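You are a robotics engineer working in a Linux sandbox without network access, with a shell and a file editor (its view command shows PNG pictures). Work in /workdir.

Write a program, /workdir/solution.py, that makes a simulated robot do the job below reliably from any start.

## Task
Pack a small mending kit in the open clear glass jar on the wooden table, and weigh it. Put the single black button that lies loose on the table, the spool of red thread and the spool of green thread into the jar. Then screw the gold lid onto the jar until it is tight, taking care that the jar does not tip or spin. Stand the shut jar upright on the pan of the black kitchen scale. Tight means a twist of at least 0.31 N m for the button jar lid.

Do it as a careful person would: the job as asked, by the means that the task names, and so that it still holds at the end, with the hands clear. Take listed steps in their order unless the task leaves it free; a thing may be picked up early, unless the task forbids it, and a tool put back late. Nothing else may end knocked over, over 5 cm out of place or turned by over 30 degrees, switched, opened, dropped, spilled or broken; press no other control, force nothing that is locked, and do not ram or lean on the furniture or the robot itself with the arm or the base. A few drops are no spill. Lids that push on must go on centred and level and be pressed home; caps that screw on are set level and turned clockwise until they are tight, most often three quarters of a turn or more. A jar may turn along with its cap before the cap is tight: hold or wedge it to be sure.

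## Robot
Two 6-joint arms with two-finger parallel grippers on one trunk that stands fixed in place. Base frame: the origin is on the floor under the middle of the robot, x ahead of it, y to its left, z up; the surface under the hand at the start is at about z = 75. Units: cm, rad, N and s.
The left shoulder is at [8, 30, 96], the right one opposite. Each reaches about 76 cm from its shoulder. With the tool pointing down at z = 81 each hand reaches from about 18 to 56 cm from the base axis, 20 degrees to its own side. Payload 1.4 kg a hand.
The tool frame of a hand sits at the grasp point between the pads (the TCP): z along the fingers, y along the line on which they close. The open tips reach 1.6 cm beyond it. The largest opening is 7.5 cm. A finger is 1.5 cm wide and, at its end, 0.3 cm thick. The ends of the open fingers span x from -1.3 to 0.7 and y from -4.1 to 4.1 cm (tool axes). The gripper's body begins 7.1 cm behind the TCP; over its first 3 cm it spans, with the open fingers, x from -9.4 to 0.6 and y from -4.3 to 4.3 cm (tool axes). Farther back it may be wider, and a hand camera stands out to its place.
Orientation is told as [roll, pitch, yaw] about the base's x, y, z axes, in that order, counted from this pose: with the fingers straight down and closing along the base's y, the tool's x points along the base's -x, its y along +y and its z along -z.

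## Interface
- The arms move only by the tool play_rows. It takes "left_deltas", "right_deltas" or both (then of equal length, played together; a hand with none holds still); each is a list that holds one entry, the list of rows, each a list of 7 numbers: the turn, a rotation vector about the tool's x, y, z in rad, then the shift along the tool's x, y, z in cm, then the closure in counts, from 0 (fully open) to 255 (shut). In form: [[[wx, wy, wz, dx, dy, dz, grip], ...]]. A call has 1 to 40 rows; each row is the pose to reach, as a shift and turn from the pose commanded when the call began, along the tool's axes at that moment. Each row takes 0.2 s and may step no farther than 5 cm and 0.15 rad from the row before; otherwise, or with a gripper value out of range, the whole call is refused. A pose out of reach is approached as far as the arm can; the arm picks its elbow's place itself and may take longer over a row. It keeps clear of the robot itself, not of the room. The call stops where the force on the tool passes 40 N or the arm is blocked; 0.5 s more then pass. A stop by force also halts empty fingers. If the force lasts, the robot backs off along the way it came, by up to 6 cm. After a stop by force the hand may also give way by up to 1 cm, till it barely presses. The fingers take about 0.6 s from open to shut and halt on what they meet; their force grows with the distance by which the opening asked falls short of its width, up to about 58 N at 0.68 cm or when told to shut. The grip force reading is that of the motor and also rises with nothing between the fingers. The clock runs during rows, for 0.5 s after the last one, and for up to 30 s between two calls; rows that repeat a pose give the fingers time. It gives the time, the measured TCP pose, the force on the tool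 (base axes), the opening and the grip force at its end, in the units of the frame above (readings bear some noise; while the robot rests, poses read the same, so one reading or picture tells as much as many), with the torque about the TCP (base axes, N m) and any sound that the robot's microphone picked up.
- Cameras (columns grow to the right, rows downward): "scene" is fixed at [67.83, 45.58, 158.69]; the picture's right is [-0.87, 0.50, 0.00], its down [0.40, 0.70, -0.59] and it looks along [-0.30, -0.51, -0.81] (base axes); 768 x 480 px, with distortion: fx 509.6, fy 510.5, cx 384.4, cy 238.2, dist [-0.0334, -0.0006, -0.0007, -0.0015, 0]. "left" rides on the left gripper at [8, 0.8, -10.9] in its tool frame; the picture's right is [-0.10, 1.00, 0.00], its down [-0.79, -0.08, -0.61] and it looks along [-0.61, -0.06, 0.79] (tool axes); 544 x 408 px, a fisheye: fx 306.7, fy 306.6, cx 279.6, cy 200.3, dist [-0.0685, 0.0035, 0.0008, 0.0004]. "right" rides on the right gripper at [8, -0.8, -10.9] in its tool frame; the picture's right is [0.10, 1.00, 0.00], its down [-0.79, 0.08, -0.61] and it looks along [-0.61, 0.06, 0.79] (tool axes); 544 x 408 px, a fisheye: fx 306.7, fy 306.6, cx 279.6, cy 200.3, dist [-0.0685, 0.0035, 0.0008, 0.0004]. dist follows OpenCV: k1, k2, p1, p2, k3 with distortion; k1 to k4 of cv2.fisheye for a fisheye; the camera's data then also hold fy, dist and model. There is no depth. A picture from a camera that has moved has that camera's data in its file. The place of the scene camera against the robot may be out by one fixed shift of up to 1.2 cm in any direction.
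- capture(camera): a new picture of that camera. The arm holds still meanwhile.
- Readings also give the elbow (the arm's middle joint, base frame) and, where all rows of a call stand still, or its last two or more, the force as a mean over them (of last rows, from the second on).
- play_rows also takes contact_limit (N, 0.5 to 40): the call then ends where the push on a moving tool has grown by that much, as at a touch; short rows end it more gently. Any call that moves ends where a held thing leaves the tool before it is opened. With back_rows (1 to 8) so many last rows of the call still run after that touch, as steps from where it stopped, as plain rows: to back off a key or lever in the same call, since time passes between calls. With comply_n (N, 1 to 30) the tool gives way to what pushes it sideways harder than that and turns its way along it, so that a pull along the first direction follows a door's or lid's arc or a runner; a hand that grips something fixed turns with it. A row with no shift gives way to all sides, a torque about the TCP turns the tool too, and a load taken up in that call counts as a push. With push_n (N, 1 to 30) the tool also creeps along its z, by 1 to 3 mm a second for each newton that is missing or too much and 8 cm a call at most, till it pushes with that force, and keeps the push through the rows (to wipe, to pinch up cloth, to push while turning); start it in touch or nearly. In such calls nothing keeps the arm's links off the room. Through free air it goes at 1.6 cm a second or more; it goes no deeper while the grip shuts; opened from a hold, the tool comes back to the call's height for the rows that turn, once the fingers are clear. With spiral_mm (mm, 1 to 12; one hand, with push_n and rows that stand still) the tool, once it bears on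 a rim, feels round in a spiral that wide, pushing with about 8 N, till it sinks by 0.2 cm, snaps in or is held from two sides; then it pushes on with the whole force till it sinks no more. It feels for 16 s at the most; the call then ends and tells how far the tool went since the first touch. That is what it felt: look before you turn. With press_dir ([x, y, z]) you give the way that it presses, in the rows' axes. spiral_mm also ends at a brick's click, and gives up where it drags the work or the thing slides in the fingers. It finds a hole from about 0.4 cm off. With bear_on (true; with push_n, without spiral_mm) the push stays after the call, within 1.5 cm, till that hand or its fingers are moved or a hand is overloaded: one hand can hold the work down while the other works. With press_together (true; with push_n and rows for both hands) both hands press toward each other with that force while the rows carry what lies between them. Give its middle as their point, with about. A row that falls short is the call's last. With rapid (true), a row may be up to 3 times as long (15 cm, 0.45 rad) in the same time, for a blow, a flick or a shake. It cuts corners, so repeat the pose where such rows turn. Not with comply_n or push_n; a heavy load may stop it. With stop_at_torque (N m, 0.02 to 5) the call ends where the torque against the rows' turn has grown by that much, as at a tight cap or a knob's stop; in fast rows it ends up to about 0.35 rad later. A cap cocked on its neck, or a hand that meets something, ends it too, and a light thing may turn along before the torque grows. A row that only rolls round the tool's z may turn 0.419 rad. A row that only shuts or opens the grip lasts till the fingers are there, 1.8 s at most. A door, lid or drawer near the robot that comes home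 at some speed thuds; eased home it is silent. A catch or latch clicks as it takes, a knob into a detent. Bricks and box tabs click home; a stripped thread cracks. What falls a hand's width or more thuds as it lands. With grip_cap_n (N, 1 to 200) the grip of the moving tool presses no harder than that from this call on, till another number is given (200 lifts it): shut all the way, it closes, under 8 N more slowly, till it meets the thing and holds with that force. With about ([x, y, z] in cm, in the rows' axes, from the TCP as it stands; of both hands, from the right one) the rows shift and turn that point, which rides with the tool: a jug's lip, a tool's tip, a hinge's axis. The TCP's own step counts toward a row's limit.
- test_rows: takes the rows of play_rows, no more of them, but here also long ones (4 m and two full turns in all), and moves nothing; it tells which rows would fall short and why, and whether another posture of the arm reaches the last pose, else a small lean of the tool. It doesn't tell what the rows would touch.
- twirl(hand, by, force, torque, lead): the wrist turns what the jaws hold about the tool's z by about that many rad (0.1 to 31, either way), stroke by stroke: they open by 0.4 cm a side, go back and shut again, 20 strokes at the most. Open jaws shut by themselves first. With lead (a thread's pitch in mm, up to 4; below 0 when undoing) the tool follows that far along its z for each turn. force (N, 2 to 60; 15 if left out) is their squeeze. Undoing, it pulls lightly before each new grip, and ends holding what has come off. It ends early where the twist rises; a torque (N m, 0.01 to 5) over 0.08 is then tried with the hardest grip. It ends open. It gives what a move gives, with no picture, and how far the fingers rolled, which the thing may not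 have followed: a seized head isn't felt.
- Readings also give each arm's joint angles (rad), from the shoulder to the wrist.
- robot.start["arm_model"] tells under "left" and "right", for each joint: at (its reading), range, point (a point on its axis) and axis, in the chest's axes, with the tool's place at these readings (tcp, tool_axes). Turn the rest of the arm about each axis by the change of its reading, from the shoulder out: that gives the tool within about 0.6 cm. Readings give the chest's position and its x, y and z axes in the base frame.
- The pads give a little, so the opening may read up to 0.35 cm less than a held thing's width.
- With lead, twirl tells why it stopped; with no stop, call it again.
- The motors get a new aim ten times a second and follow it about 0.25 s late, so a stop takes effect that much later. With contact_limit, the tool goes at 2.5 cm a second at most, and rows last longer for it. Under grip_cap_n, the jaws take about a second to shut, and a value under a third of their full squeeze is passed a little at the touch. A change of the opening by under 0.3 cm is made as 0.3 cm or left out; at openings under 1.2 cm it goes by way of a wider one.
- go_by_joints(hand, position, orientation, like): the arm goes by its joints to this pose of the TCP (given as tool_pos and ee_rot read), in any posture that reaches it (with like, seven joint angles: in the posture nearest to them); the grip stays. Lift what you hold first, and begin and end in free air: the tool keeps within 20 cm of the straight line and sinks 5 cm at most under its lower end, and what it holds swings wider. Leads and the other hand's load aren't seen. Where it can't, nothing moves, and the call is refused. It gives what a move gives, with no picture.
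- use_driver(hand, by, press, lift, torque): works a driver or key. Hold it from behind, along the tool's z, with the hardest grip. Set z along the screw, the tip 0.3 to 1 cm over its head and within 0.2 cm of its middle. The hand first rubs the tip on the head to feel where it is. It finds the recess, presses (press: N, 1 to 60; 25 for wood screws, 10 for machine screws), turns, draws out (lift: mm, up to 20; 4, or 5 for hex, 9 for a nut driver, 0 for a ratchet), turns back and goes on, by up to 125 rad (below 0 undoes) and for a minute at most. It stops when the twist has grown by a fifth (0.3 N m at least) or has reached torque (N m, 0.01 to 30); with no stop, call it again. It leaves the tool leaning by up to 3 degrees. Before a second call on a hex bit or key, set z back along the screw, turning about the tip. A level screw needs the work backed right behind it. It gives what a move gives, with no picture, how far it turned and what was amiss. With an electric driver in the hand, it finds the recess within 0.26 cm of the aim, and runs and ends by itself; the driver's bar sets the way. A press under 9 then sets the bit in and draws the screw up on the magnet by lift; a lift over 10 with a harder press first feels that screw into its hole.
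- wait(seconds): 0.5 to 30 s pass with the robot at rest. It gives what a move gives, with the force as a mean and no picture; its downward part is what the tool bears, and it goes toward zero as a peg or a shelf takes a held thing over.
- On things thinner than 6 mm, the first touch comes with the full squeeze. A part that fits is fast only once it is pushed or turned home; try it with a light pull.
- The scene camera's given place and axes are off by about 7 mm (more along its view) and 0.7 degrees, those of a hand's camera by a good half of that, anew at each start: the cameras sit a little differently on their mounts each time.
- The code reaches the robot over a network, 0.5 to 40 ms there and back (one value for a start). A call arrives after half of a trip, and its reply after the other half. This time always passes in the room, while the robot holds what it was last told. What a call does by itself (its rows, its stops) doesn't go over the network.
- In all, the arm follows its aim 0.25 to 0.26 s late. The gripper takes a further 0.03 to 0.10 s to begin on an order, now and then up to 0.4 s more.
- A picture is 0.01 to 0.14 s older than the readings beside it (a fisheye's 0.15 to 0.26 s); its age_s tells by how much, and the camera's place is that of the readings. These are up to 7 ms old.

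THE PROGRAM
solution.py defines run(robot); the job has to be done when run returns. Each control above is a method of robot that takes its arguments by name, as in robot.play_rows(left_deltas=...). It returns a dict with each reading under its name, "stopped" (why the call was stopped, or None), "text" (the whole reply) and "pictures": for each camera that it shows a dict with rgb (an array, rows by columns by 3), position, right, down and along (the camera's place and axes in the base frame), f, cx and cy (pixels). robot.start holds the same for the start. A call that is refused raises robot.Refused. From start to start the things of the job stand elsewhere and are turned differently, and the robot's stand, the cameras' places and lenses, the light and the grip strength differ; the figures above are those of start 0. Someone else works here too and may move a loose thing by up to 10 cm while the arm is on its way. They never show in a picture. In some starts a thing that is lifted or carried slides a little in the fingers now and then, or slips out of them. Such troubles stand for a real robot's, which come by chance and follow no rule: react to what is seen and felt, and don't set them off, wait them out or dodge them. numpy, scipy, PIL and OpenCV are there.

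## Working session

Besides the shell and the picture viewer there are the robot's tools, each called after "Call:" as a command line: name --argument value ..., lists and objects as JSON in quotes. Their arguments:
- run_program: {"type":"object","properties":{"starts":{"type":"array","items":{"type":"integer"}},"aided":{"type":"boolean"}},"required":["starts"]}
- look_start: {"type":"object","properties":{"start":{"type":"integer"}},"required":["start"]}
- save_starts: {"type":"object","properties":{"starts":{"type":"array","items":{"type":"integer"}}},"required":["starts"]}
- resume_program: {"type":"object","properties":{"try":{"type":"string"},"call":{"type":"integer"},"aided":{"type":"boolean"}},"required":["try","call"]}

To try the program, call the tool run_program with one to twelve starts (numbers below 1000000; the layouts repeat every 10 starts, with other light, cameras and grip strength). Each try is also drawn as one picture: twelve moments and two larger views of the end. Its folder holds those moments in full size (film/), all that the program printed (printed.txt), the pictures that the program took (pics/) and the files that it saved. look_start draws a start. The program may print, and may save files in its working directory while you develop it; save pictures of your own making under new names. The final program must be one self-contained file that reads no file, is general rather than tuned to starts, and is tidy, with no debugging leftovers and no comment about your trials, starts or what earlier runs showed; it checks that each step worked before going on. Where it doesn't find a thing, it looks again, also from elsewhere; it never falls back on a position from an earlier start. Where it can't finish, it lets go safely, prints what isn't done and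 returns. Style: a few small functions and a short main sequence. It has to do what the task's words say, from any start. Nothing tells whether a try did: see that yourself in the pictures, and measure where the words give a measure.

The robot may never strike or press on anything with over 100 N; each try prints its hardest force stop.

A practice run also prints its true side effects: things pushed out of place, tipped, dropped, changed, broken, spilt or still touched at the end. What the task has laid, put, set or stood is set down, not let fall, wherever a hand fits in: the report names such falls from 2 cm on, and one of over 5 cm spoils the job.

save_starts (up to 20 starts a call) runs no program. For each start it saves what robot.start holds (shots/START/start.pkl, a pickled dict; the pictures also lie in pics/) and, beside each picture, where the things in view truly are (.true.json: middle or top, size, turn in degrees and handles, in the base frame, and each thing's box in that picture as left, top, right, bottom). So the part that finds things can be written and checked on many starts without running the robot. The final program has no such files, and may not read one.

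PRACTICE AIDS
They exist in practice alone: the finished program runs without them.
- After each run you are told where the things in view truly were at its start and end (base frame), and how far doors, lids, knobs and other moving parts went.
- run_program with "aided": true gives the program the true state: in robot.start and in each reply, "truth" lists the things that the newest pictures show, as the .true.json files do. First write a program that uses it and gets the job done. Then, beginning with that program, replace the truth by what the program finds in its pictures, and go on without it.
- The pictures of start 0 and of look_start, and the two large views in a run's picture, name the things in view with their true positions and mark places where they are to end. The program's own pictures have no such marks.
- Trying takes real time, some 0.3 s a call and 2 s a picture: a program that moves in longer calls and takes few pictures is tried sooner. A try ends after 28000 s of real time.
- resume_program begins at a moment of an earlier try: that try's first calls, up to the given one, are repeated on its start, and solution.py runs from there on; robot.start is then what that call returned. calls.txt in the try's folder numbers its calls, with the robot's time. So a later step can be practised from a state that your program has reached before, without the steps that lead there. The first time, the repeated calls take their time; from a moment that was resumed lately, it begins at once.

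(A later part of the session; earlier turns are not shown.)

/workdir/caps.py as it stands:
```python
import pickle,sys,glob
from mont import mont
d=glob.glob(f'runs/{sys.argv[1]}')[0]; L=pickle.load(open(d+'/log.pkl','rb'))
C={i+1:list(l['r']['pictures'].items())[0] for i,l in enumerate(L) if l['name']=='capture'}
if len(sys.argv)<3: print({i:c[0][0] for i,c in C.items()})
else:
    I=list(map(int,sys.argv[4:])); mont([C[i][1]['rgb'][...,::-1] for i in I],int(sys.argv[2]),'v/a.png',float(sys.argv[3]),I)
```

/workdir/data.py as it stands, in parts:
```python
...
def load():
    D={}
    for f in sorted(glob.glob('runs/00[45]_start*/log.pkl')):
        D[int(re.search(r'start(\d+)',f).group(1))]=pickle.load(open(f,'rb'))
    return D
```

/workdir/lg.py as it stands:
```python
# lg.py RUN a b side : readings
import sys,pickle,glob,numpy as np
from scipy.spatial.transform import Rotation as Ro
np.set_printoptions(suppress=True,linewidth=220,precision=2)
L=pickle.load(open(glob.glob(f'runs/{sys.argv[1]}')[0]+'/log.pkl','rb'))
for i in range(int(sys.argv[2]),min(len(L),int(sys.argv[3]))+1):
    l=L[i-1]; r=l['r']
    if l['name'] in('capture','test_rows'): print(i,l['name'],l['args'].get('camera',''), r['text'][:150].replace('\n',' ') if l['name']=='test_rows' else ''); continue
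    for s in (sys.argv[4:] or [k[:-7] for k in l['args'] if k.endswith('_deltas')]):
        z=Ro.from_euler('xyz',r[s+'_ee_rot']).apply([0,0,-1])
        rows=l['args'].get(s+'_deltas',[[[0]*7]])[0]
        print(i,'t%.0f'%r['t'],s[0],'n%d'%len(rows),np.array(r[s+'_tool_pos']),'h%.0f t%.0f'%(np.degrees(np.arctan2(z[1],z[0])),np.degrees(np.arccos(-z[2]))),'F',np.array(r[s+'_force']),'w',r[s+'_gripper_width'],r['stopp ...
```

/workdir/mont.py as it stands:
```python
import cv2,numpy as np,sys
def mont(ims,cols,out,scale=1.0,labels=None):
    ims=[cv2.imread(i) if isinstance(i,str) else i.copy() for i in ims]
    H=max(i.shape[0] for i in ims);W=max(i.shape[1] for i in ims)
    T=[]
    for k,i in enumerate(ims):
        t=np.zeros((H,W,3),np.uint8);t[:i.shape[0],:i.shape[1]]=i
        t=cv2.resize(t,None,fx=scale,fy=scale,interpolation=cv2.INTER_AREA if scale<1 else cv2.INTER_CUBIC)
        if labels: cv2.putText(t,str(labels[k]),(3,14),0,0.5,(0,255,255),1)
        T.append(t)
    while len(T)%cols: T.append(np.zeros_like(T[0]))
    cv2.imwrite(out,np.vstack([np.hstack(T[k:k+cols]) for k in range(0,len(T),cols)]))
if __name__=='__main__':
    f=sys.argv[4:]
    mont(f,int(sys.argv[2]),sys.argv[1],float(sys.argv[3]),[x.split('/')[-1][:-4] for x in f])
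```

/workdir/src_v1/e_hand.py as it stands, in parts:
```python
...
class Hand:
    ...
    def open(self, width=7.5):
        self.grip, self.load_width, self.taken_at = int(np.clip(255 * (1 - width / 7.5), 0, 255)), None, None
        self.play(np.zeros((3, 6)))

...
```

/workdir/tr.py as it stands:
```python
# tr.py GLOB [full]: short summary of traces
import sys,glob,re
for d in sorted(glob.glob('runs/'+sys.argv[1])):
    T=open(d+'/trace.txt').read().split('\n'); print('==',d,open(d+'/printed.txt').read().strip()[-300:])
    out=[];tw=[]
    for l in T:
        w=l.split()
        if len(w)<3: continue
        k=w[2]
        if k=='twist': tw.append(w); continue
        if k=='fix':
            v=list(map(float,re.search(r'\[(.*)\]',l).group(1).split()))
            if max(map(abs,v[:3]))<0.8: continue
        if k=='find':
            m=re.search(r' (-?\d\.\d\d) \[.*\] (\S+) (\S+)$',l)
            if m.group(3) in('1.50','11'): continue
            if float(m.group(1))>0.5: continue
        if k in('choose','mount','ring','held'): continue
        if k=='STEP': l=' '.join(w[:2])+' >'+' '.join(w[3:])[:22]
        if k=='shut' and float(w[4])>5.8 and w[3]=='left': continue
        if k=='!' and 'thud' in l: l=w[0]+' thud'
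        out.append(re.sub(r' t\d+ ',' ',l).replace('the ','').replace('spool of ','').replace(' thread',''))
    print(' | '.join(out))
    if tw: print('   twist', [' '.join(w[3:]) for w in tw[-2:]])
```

View /workdir/v/a.png

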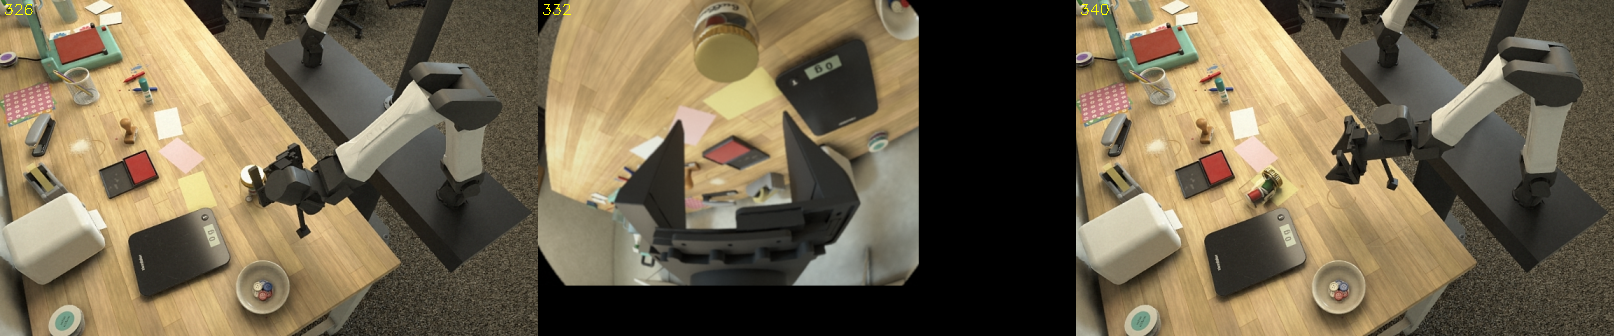

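```bash
cd /workdir && python3 lg.py 016_start0 308 326; python3 lg.py 016_start0 337 337; python3 - <<'E'
import pickle
L=pickle.load(open('/workdir/runs/016_start0/log.pkl','rb'))
for i in (335,336,337,338): print(i,L[i-1]['r']['text'][-400:].replace('\n',' | '),'\n')
E
```

```text
308 t400 l n12 [42.4   1.18 82.97] h-48 t63 F [ 3.2 -1.  -2.2] w 7.34   
309 t402 l n4 [43.51  0.64 84.95] h-47 t68 F [ 0.1 -0.1 -2.6] w 7.34   
310 t403 l n2 [43.78  0.55 85.31] h-47 t69 F [-0.6 -0.6 -1.5] w 7.34   
311 t404 l n2 [44.24  0.52 85.71] h-47 t70 F [-1.6  0.2 -0.8] w 7.34   
312 t404 l n2 [44.16  0.51 85.64] h-47 t70 F [ 0.1 -0.1 -1.2] w 7.34   
313 t406 l n6 [44.1   0.43 85.69] h-48 t70 F [0.2 0.6 0.4] w 5.94   
314 t408 l n3 [44.03  0.64 85.73] h-54 t70 F [-0.3 -0.7 -0.4] w 5.94   
315 t409 l n3 [44.21  0.57 85.74] h-63 t70 F [-2.4  0.5  1.4] w 5.94   
316 t410 l n3 [44.38  0.53 85.67] h-71 t70 F [-3.7  0.6  2.1] w 5.94   
317 t411 l n3 [44.42  0.5  85.69] h-78 t70 F [-2.5 -0.3  1.8] w 5.94   
318 t412 l n2 [44.45  0.45 85.71] h-83 t70 F [-2.2 -1.2  2.5] w 5.94   
319 t413 l n2 [44.45  0.45 85.71] h-83 t70 F [-2.1 -1.2  3.9] w 5.94   
320 t414 l n3 [43.72  0.61 84.73] h-85 t70 F [0.  0.7 1.8] w 7.5   
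321 t416 l n8 [42.69  5.1  88.19] h-86 t68 F [ 1.2 -0.7 -2.5] w 7.5   
322 t418 r n3 [44.06 -0.66 81.21] h104 t55 F [-2.1  0.3  0.2] w 7.5   
323 t420 r n10 [45.94 -6.34 82.59] h103 t55 F [-4.9  0.3  1.7] w 7.5   
324 t422 r n7 [45.84 -6.51 90.25] h104 t55 F [ 0.   0.4 -3.4] w 7.5   
325 t426 r n20 [ 22.48 -36.42 100.32] h-11 t19 F [ 1.4 -0.1  2.4] w 7.5   
326 capture scene 
337 t441 l n6 [43.5   0.56 85.48] h-39 t69 F [-0.8 -0.6  2.5] w 0.0   
335 , -0.326, -0.197] | right_force: [2.8, 1.2, 1.4] | right_torque: [-0.02, 0.05, -0.01] | right_gripper_width: 7.5 | right_finger_force: 0.1 | right_joint angles: [-0.386, -0.49, 0.0, 2.093, 1.22, 1.508, -0.18] | right_elbow: [-3.72, -26.1, 119.29] | left joints allow a turn about the tool's z of: [2.094, -2.094] | chest position: [-0.01, -0.02, 96.01] | chest axes: [[1.0, 0.0, 0.0], [0.0, 1.0, 0.0], [0.0, 0.0, 1.0]] 

336 , -0.326, -0.197] | right_force: [2.0, 0.9, 1.7] | right_torque: [-0.01, 0.02, -0.01] | right_gripper_width: 7.5 | right_finger_force: 0.0 | right_joint angles: [-0.386, -0.49, 0.0, 2.093, 1.22, 1.508, -0.18] | right_elbow: [-3.72, -26.1, 119.29] | left joints allow a turn about the tool's z of: [2.094, -2.094] | chest position: [-0.01, -0.02, 96.01] | chest axes: [[1.0, 0.0, 0.0], [0.0, 1.0, 0.0], [0.0, 0.0, 1.0]] 

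337  0.3, 2.7] | right_mean force: [2.05, 0.38, 1.76] | right_torque: [0.02, 0.09, -0.03] | right_gripper_width: 7.5 | right_finger_force: 0.0 | right_joint angles: [-0.386, -0.49, 0.0, 2.093, 1.22, 1.508, -0.18] | right_elbow: [-3.72, -26.1, 119.29] | left joints allow a turn about the tool's z of: [2.094, -2.094] | chest position: [-0.01, -0.02, 96.01] | chest axes: [[1.0, 0.0, 0.0], [0.0, 1.0, 0.0], [0.0, 0.0, 1.0]] 

338  0.9, 1.2] | right_mean force: [1.96, 0.47, 1.97] | right_torque: [0.02, 0.06, -0.07] | right_gripper_width: 7.5 | right_finger_force: 0.0 | right_joint angles: [-0.386, -0.49, 0.0, 2.093, 1.22, 1.508, -0.18] | right_elbow: [-3.72, -26.1, 119.29] | left joints allow a turn about the tool's z of: [2.094, -2.094] | chest position: [-0.01, -0.02, 96.01] | chest axes: [[1.0, 0.0, 0.0], [0.0, 1.0, 0.0], [0.0, 0.0, 1.0]] 
```

```bash
cd /workdir && cat > solution.py <<'E'
import pickle
import numpy as np
def run(robot):
    def show(tag):
        r = robot.capture(camera="scene"); robot.capture(camera="left")
        T = r["truth"]; T = T["things"] if isinstance(T, dict) else T
        print(tag, [(t["name"], t.get("centre"), t.get("tilt")) for t in T if "jar" in t["name"]])
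    L = pickle.load(open("/workdir/runs/016_start0/log.pkl", "rb"))
    show("334")
    for i in (335, 336, 337):
        r = robot.play_rows(**L[i - 1]["args"]); print(r["left_tool_pos"], r["left_gripper_width"]); show(i)
E
```

```text
(no output)
```

Call:
resume_program --try "016_start0" --call 334 --aided true

```text
start 0: the program ran to its end; ended at 441 s after 11 calls; force stops 0; side effects: button jar/cap is still touched; picture: runs/017_start0/film.png
truly, at the start (base frame, cm): button middle [29.3, -6.5, 75.2], turned 44.0 degrees; button jar middle [43.1, 1.0, 79.9], turned -104.0 degrees; thread spool middle [47.7, -27.2, 77.1], turned 169.0 degrees; thread spool middle [38.0, -19.4, 77.1], turned -147.0 degrees; kitchen scale pan top [69.8, 4.8, 76.8], turned -96.0 degrees; button middle [53.7, 24.0, 76.6], turned 116.0 degrees; button middle [54.3, 25.1, 76.2], turned 5.0 degrees; button middle [53.7, 24.0, 75.9], turned 180.0 degrees; button dish middle [55.0, 24.0, 77.1], turned -180.0 degrees; button middle [54.3, 22.9, 76.2], turned -69.0 degrees; button middle [55.7, 25.1, 76.6], turned 79.0 degrees; button middle [55.7, 22.9, 76.6], turned 42.0 degrees; button middle [56.3, 24.0, 76.2], turned -32.0 degrees; blank card middle [55.0, -38.0, 75.0], turned -102.0 degrees; blank card middle [56.2, -23.5, 75.0], turned -71.0 degrees; button jar lid middle [41.0, 10.0, 75.7], turned -180.0 degrees
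truly, at the end (base frame, cm): button middle [46.0, 0.3, 75.6], turned 2.0 degrees; button jar middle [44.3, -0.3, 79.9], turned -111.0 degrees; thread spool middle [43.6, -1.5, 77.6], turned -175.0 degrees; thread spool middle [44.5, 0.2, 81.8], turned -151.0 degrees; kitchen scale pan top [69.8, 4.8, 76.8], turned -96.0 degrees; button jar lid middle [44.3, -0.3, 84.4], turned -129.0 degrees; kitchen scale tare button middle [58.9, 0.4, 76.9], slid to -0.0 (shut 0.0, open 0.2); blank card middle [57.4, -9.0, 75.0], turned -96.0 degrees; button middle [54.3, 22.9, 76.2], turned -69.0 degrees; kitchen scale middle [68.0, 5.0, 75.9], turned -96.0 degrees; button middle [55.7, 22.9, 76.6], turned 42.0 degrees; button middle [53.7, 24.0, 76.6], turned 116.0 degrees; button dish middle [55.0, 24.0, 77.1], turned -180.0 degrees; button middle [56.3, 24.0, 76.2], turned -32.0 degrees; button middle [54.3, 25.1, 76.2], turned 5.0 degrees; button middle [55.7, 25.1, 76.6], turned 79.0 degrees
truly, parts that move: kitchen scale tare button slides from 0 (shut) to 2 (open) mm: -0 at the start, -0 to -0 on the way, -0 at the end; label printer power button slides from 0 (shut) to 2 (open) mm: -0 at the start, -0 to -0 on the way, -0 at the end
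334 [('button jar', [44.3, -0.2, 79.9], 0), ('button jar lid', [44.3, -0.2, 84.4], 0)]
[43.63, 0.37, 88.47] 7.5
335 [('button jar', [44.3, -0.2, 79.9], 0), ('button jar lid', [44.3, -0.2, 84.4], 0)]
[43.47, 0.55, 85.46] 7.5
336 [('button jar', [44.3, -0.2, 79.9], 0), ('button jar lid', [44.3, -0.2, 84.4], 0)]
[43.43, 0.6, 85.45] 5.94
337 [('button jar', [44.3, -0.3, 79.9], 0), ('button jar lid', [44.3, -0.3, 84.4], 0)]
```

```bash
cd /workdir && ls runs/017_start0/pics | tail -12; python3 - <<'E'
import cv2,glob,numpy as np
from mont import mont
F=sorted(glob.glob('/workdir/runs/017_start0/pics/*.png'))[-4:]
I=[cv2.imread(f) for f in F]
I=[cv2.resize(i[170:330,280:493],(544,408),interpolation=cv2.INTER_CUBIC) if i.shape[1]>600 else i for i in I]
mont(I,2,'/workdir/v/a.png',1.0,[f[-14:] for f in F])
E
```

```text
378_scene.json
378_scene.png
379_left.json
379_left.png
381_scene.json
381_scene.png
382_left.json
382_left.png
384_scene.json
384_scene.png
385_left.json
385_left.png
```

View /workdir/v/a.png

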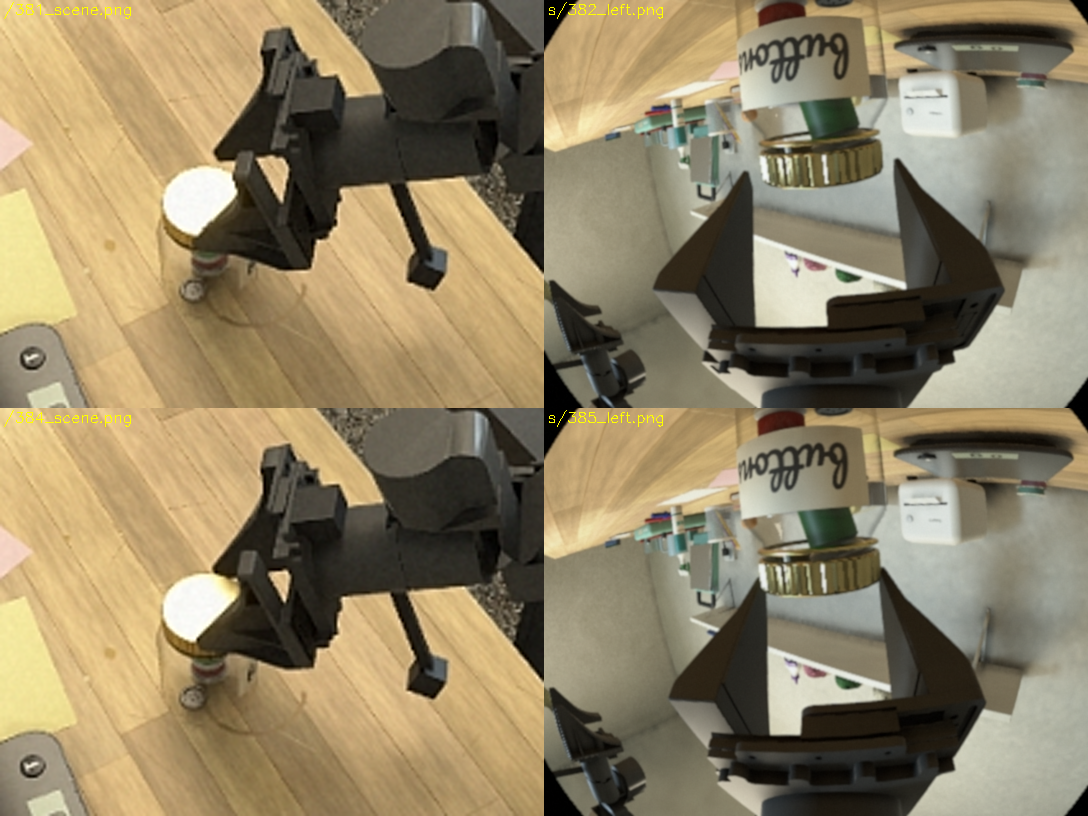

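```bash
cd /workdir
for s in 2 6 7 8 9; do echo == $s; sed -n '/held ring/,/twist 8 /p' runs/016_start$s/trace.txt | grep -E 'lid 0|held|fix left|shut' | grep -v 'find' | cut -d' ' -f1,3- | tr '\n' '|'; echo; grep twist runs/016_start$s/trace.txt | tail -1; done; python3 caps.py 016_start0 3 0.9 146 173 181 208 216 234
```

```text
== 2
#143 held ring 0.71 [42.08 -11.93 83.26] [42.15 -12.51 80.47]|#148 fix left [-0.16 0.21 0.09 0.07 -0.04 0.25] 0.95|#153 shut left 5.96 36.60|#162 lid 0.59 [0.07 0.01 3.89] 8.00|#162 fix left [0.13 -0.45 -0.62] 1.04|#167 lid 0.63 [-0.30 0.39 3.85] 7.00|#175 lid 0.68 [0.21 -0.09 2.42] -9.00|#177 lid 0.35 [-0.39 0.49 1.92] 8.00|#185 fix left [-0.15 0.28 0.49 0.00 -0.02 -0.32] 1.07|#191 fix left [0.06 -0.04 -0.18 0.34 0.28 0.41] 0.53|#198 shut left 5.96 38.80|#207 lid 0.60 [-0.01 0.18 4.15] 7.00|#207 fix left [0.07 -0.21 -0.38] 0.90|#212 lid 0.59 [-0.29 0.21 3.90] 6.00|#220 lid 0.65 [0.14 0.01 2.32] -3.00|#222 lid 0.64 [0.08 0.04 2.25] 1.00|#227 shut left 6.03 49.70|
#288 t371 twist 264 -0.04 0.59 -0.51
== 6
#136 held ring 0.76 [38.25 4.36 82.87] [38.62 3.54 79.97]|#141 fix left [0.03 0.04 -0.08 -0.11 -0.09 0.15] 0.88|#146 shut left 5.98 33.70|#154 lid 0.58 [-0.13 0.66 4.04] 8.00|#154 fix left [0.06 0.34 -0.53] 1.13|#157 lid 0.59 [-0.29 0.48 3.99] 7.00|#165 lid 0.65 [0.05 -0.04 2.29] 0.00|#167 lid 0.66 [0.04 -0.08 2.35] 1.00|#170 shut left 6.02 55.90|
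#232 t299 twist 272 -0.04 0.62 -0.59
== 7
#120 held ring 0.75 [36.78 -2.97 83.27] [37.06 -3.90 80.47]|#125 fix left [0.11 0.16 -0.07 0.25 0.08 0.21] 0.59|#135 shut left 5.90 32.40|#141 lid 0.55 [-0.18 0.06 4.62] 7.00|#141 fix left [-0.04 -0.36 -0.03] 1.29|#147 lid 0.66 [-0.25 0.29 3.85] 7.00|#155 lid 0.66 [0.12 -0.15 2.36] 0.00|#157 lid 0.71 [0.11 -0.16 2.37] 0.00|#160 shut left 5.98 54.00|
#226 t301 twist 264 0.02 0.52 -0.53
== 8
#133 held ring 0.58 [35.12 5.15 83.40] [35.27 4.61 80.43]|#138 fix left [-0.10 0.25 0.25 -0.16 -0.36 0.28] 1.34|#144 shut left 5.94 35.10|#151 lid 0.60 [-0.16 0.24 4.53] 7.00|#151 fix left [0.10 -0.05 -0.10] 0.96|#157 lid 0.61 [-0.37 0.27 3.83] 6.00|#165 lid 0.60 [0.67 -0.29 2.93] 0.00|#169 lid 0.62 [-0.18 0.54 4.61] 5.00|#172 lid 0.62 [-0.06 0.40 4.01] 7.00|#180 lid 0.57 [0.65 -0.58 2.95] 0.00|#184 lid 0.62 [-0.09 0.35 4.53] 4.00|#188 lid 0.63 [-0.10 0.40 3.89] 8.00|#196 lid 0.62 [0.16 -0.03 2.40] 1.00|#198 lid 0.64 [0.08 -0.04 2.05] 0.00|#201 shut left 5.94 57.80|
#259 t336 twist 268 0.01 0.70 -0.55
== 9
#139 held ring 0.75 [46.72 -3.93 83.21] [46.83 -4.81 80.29]|#144 fix left [0.06 0.09 -0.00 0.06 -0.06 0.15] 0.88|#153 shut left 5.95 33.60|#160 lid 0.73 [0.18 0.70 4.56] 7.00|#160 fix left [0.36 0.27 -0.09] 1.01|#162 lid 0.70 [-0.10 0.48 4.02] 7.00|#170 lid 0.72 [0.05 -0.06 2.25] -1.00|#172 lid 0.73 [0.05 -0.06 2.22] -1.00|#175 shut left 5.92 56.30|
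#234 t302 twist 264 0.03 0.65 -0.58
```

View /workdir/v/a.png

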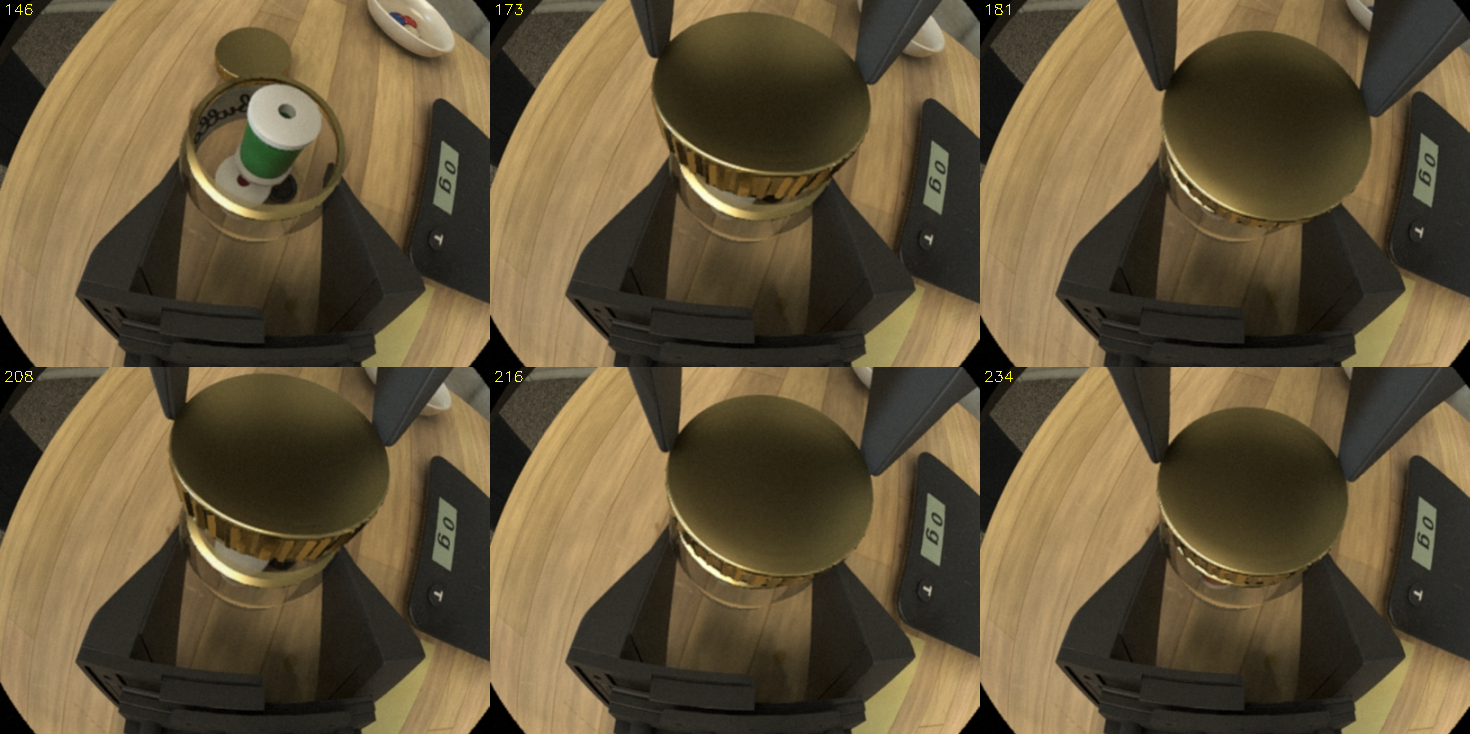

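```bash
cd /workdir && cat > rp.py <<'E'
import pickle
import numpy as np
RUN, A, B = "@RUN", @A, @B
def run(robot):
    def show(tag, q):
        r = robot.capture(camera="right")
        T = r["truth"]; T = T["things"] if isinstance(T, dict) else T
        D = {t["name"]: t for t in T}
        j, l = D.get("button jar"), D.get("button jar lid")
        print(tag, q["left_tool_pos"], q["left_force"], q["right_tool_pos"], q["right_force"], "jar", j and (j["centre"], j.get("tilt")), "lid", l and j and (np.round(np.subtract(l["centre"], j["centre"]), 2).tolist(), l.get("tilt")))
    L = pickle.load(open("/workdir/runs/%s/log.pkl" % RUN, "rb"))
    show(A, robot.start)
    for i in range(A + 1, B + 1):
        if L[i - 1]["name"] == "play_rows": show(i, robot.play_rows(**L[i - 1]["args"]))
E
sed 's/@RUN/016_start8/;s/@A/157/;s/@B/180/' rp.py > solution.py
```

```text
(no output)
```

Call:
resume_program --try "016_start8" --call 157 --aided true

```text
start 8: the program ran to its end; ended at 240 s after 39 calls; force stops 0; side effects: button jar is still touched; button jar/cap is still touched; picture: runs/018_start8/film.png
truly, at the start (base frame, cm): button middle [22.0, 7.5, 75.2], turned 132.0 degrees; button jar middle [35.1, 6.7, 79.9], turned -80.0 degrees; thread spool middle [31.7, -23.3, 77.1], turned -35.0 degrees; thread spool middle [22.4, -17.2, 77.1], turned -28.0 degrees; kitchen scale pan top [64.8, 14.8, 76.8], turned -96.0 degrees; button middle [48.7, 34.0, 76.6], turned 116.0 degrees; button middle [49.3, 32.9, 76.2], turned -69.0 degrees; button middle [48.7, 34.0, 75.9], turned 180.0 degrees; button dish middle [50.0, 34.0, 77.1], turned -180.0 degrees; button middle [49.3, 35.1, 76.2], turned 5.0 degrees; button jar lid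 middle [36.0, 20.0, 75.7], turned -180.0 degrees; button middle [50.7, 32.9, 76.6], turned 42.0 degrees; blank card middle [50.0, -28.0, 75.0], turned -102.0 degrees; button middle [50.7, 35.1, 76.6], turned 79.0 degrees; button middle [51.3, 34.0, 76.2], turned -32.0 degrees; glue stick middle [52.0, -40.0, 79.8], turned -180.0 degrees
truly, at the end (base frame, cm): button middle [37.3, 2.5, 75.6], turned 97.0 degrees; button jar middle [36.5, 4.3, 79.9], turned -83.0 degrees; thread spool middle [36.0, 4.6, 77.7], turned -24.0 degrees; kitchen scale pan top [64.8, 14.8, 76.8], turned -96.0 degrees; button jar lid middle [36.5, 4.3, 84.7], turned 147.0 degrees; blank card middle [52.4, 1.0, 75.0], turned -96.0 degrees; kitchen scale tare button middle [53.9, 10.4, 76.9], slid to -0.0 (shut 0.0, open 0.2); blank card middle [51.2, -13.5, 75.0], turned -71.0 degrees; kitchen scale middle [63.0, 15.0, 75.9], turned -96.0 degrees; button middle [49.3, 32.9, 76.2], turned -69.0 degrees; button middle [50.7, 32.9, 76.6], turned 42.0 degrees; button middle [48.7, 34.0, 76.6], turned 116.0 degrees; button middle [48.7, 34.0, 75.9], turned 180.0 degrees; button dish middle [50.0, 34.0, 77.1], turned -180.0 degrees; ink pad middle [67.0, -14.0, 75.8], turned -90.0 degrees; button middle [51.3, 34.0, 76.2], turned -32.0 degrees
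truly, parts that move: kitchen scale tare button slides from 0 (shut) to 2 (open) mm: -0 at the start, -0 to -0 on the way, -0 at the end
] [-2.3, -0.1, 0.7] [36.6, 3.97, 80.95] [-2.4, 0.2, 0.7] jar ([36.2, 4.6, 79.9], 1) lid ([-0.2, 0.3, 6.4], 6)
159 [36.16, 5.95, 86.44] [-2.1, 0.8, 0.4] [36.6, 3.97, 80.95] [-1.8, -0.6, 1.5] jar ([36.2, 4.6, 79.9], 1) lid ([-0.2, 0.4, 6.2], 6)
160 [36.56, 5.72, 86.49] [0.5, -0.2, 1.7] [36.6, 3.97, 80.95] [-2.5, -0.8, 1.3] jar ([36.2, 4.6, 79.9], 1) lid ([0.3, 0.1, 6.2], 7)
161 [36.43, 5.71, 86.23] [-0.6, -0.3, 2.7] [36.6, 3.96, 80.95] [-3.5, 0.0, 2.3] jar ([36.2, 4.6, 79.9], 1) lid ([0.2, 0.2, 6.0], 7)
162 [36.51, 5.52, 86.19] [-3.9, 4.3, 4.1] [36.65, 3.92, 80.94] [-1.2, -0.6, 1.1] jar ([36.3, 4.5, 79.9], 1) lid ([0.2, 0.2, 5.9], 7)
163 [36.64, 5.41, 86.08] [-3.9, 5.0, 6.4] [36.67, 3.88, 80.96] [-2.1, -1.7, 2.2] jar ([36.4, 4.4, 79.9], 1) lid ([0.3, 0.2, 5.8], 3)
164 [36.72, 5.35, 85.99] [-3.5, 4.7, 8.2] [36.68, 3.87, 80.97] [-1.9, 0.0, 1.6] jar ([36.4, 4.4, 79.9], 1) lid ([0.3, 0.1, 5.7], 1)
166 [36.6, 5.35, 86.12] [2.1, 0.7, 2.1] [36.68, 3.87, 80.98] [-2.6, -0.7, 1.4] jar ([36.4, 4.4, 79.9], 1) lid ([0.2, 0.1, 5.7], 2)
167 [35.3, 6.55, 86.53] [1.5, -2.0, -0.4] [36.67, 3.88, 80.98] [-2.8, -0.7, 1.2] jar ([36.4, 4.4, 79.9], 1) lid ([-1.2, 1.2, 6.1], 1)
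168 [36.21, 5.98, 87.65] [1.2, -1.6, -1.8] [36.67, 3.88, 80.98] [-1.2, -1.3, 1.6] jar ([36.4, 4.4, 79.9], 1) lid ([-0.3, 0.6, 7.4], 5)
170 [36.53, 5.8, 87.63] [-0.4, 0.8, 2.7] [36.68, 3.88, 80.98] [-2.9, -1.5, 0.7] jar ([36.4, 4.4, 79.9], 1) lid ([0.0, 0.4, 7.4], 8)
171 [36.25, 5.86, 87.0] [-1.7, -0.2, 0.6] [36.67, 3.89, 80.98] [-2.0, -0.3, 0.6] jar ([36.4, 4.4, 79.9], 1) lid ([-0.2, 0.5, 6.8], 7)
173 [36.17, 5.91, 86.64] [-0.4, 1.0, 1.0] [36.68, 3.88, 80.98] [-1.0, -1.1, 1.3] jar ([36.4, 4.4, 79.9], 1) lid ([-0.3, 0.6, 6.4], 7)
174 [36.32, 5.82, 86.4] [0.4, 1.3, 1.7] [36.68, 3.88, 80.98] [-1.7, -1.6, 1.6] jar ([36.4, 4.4, 79.9], 1) lid ([-0.1, 0.5, 6.2], 7)
175 [36.32, 5.83, 86.1] [-0.3, 1.2, 0.8] [36.68, 3.89, 80.98] [-2.2, -0.7, 1.9] jar ([36.4, 4.4, 79.9], 1) lid ([-0.1, 0.5, 5.9], 7)
176 [36.37, 5.73, 85.98] [0.0, 1.3, 2.4] [36.68, 3.89, 80.98] [-2.3, -1.6, 1.2] jar ([36.4, 4.4, 79.9], 1) lid ([0.0, 0.5, 5.8], 7)
177 [36.39, 5.43, 85.71] [-3.2, 3.1, 3.4] [36.79, 3.79, 81.0] [-2.8, -1.2, 0.7] jar ([36.6, 4.3, 79.9], 1) lid ([-0.2, 0.3, 5.5], 6)
178 [36.44, 5.22, 85.21] [-2.2, 2.1, 1.7] [36.76, 3.83, 80.99] [-1.8, 0.2, 1.9] jar ([36.5, 4.3, 79.9], 0) lid ([0.0, 0.0, 4.9], 3)
179 [36.54, 5.16, 85.12] [-2.8, 2.5, 1.6] [36.78, 3.82, 80.98] [-1.4, -0.4, 0.7] jar ([36.5, 4.3, 79.9], 0) lid ([0.0, 0.0, 4.8], 0)
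```

```bash
cd /workdir && head -24 runs/016_start3/trace.txt | tail -16; python3 - <<'E'
import pickle
from mont import mont
def pic(run,i): 
    L=pickle.load(open(f'runs/{run}/log.pkl','rb')); return list(L[i-1]['r']['pictures'].values())[0]['rgb'][...,::-1]
S=[('016_start3',23),('016_start3',43),('016_start0',77),('016_start2',83),('016_start4',74),('016_start5',82)]
mont([pic(*s) for s in S],3,'v/a.png',0.9,[str(s) for s in S])
E
```

```text
#18 t25 fix right [-0.94 0.05 0.04 -0.09 0.05 0.03] 0.00
#18 t25 find the button 0.89 [19.45 -1.95 75.35] None 32
#18 t25 find the spool of red thread 0.79 [35.87 -12.22 77.15] None 32
#18 t25 find the spool of green thread 0.71 [35.15 -27.70 77.15] None 32
#18 t25 find the jar 0.77 [37.54 3.53 83.20] None 32
#18 t25 find the lid 0.70 [36.51 19.65 76.45] None 32
#18 t25 STEP put the button into the jar
#20 t47 choose 1.52 2.13 [4.39 -5]
#23 t52 fix right [0.24 0.00 0.05 -0.51 -0.33 -0.33] 1.23
#23 t52 find the spool of red thread 0.00 [36.65 -12.94 77.15] None 1.50
#23 t52 find the spool of red thread 0.00 [46.15 -3.44 77.15] None 11
#23 t52 find the spool of green thread 0.63 [34.96 -27.56 77.15] None 1.50
#23 t52 find the jar 0.00 [38.68 3.92 83.20] None 1.50
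#23 t52 find the jar 0.11 [28.54 5.52 83.20] None 11
#23 t52 find the button 0.24 [19.59 -1.83 75.35] None 2.50
#23 t52 find the button 0.24 [19.61 -1.78 75.35] None 12
```

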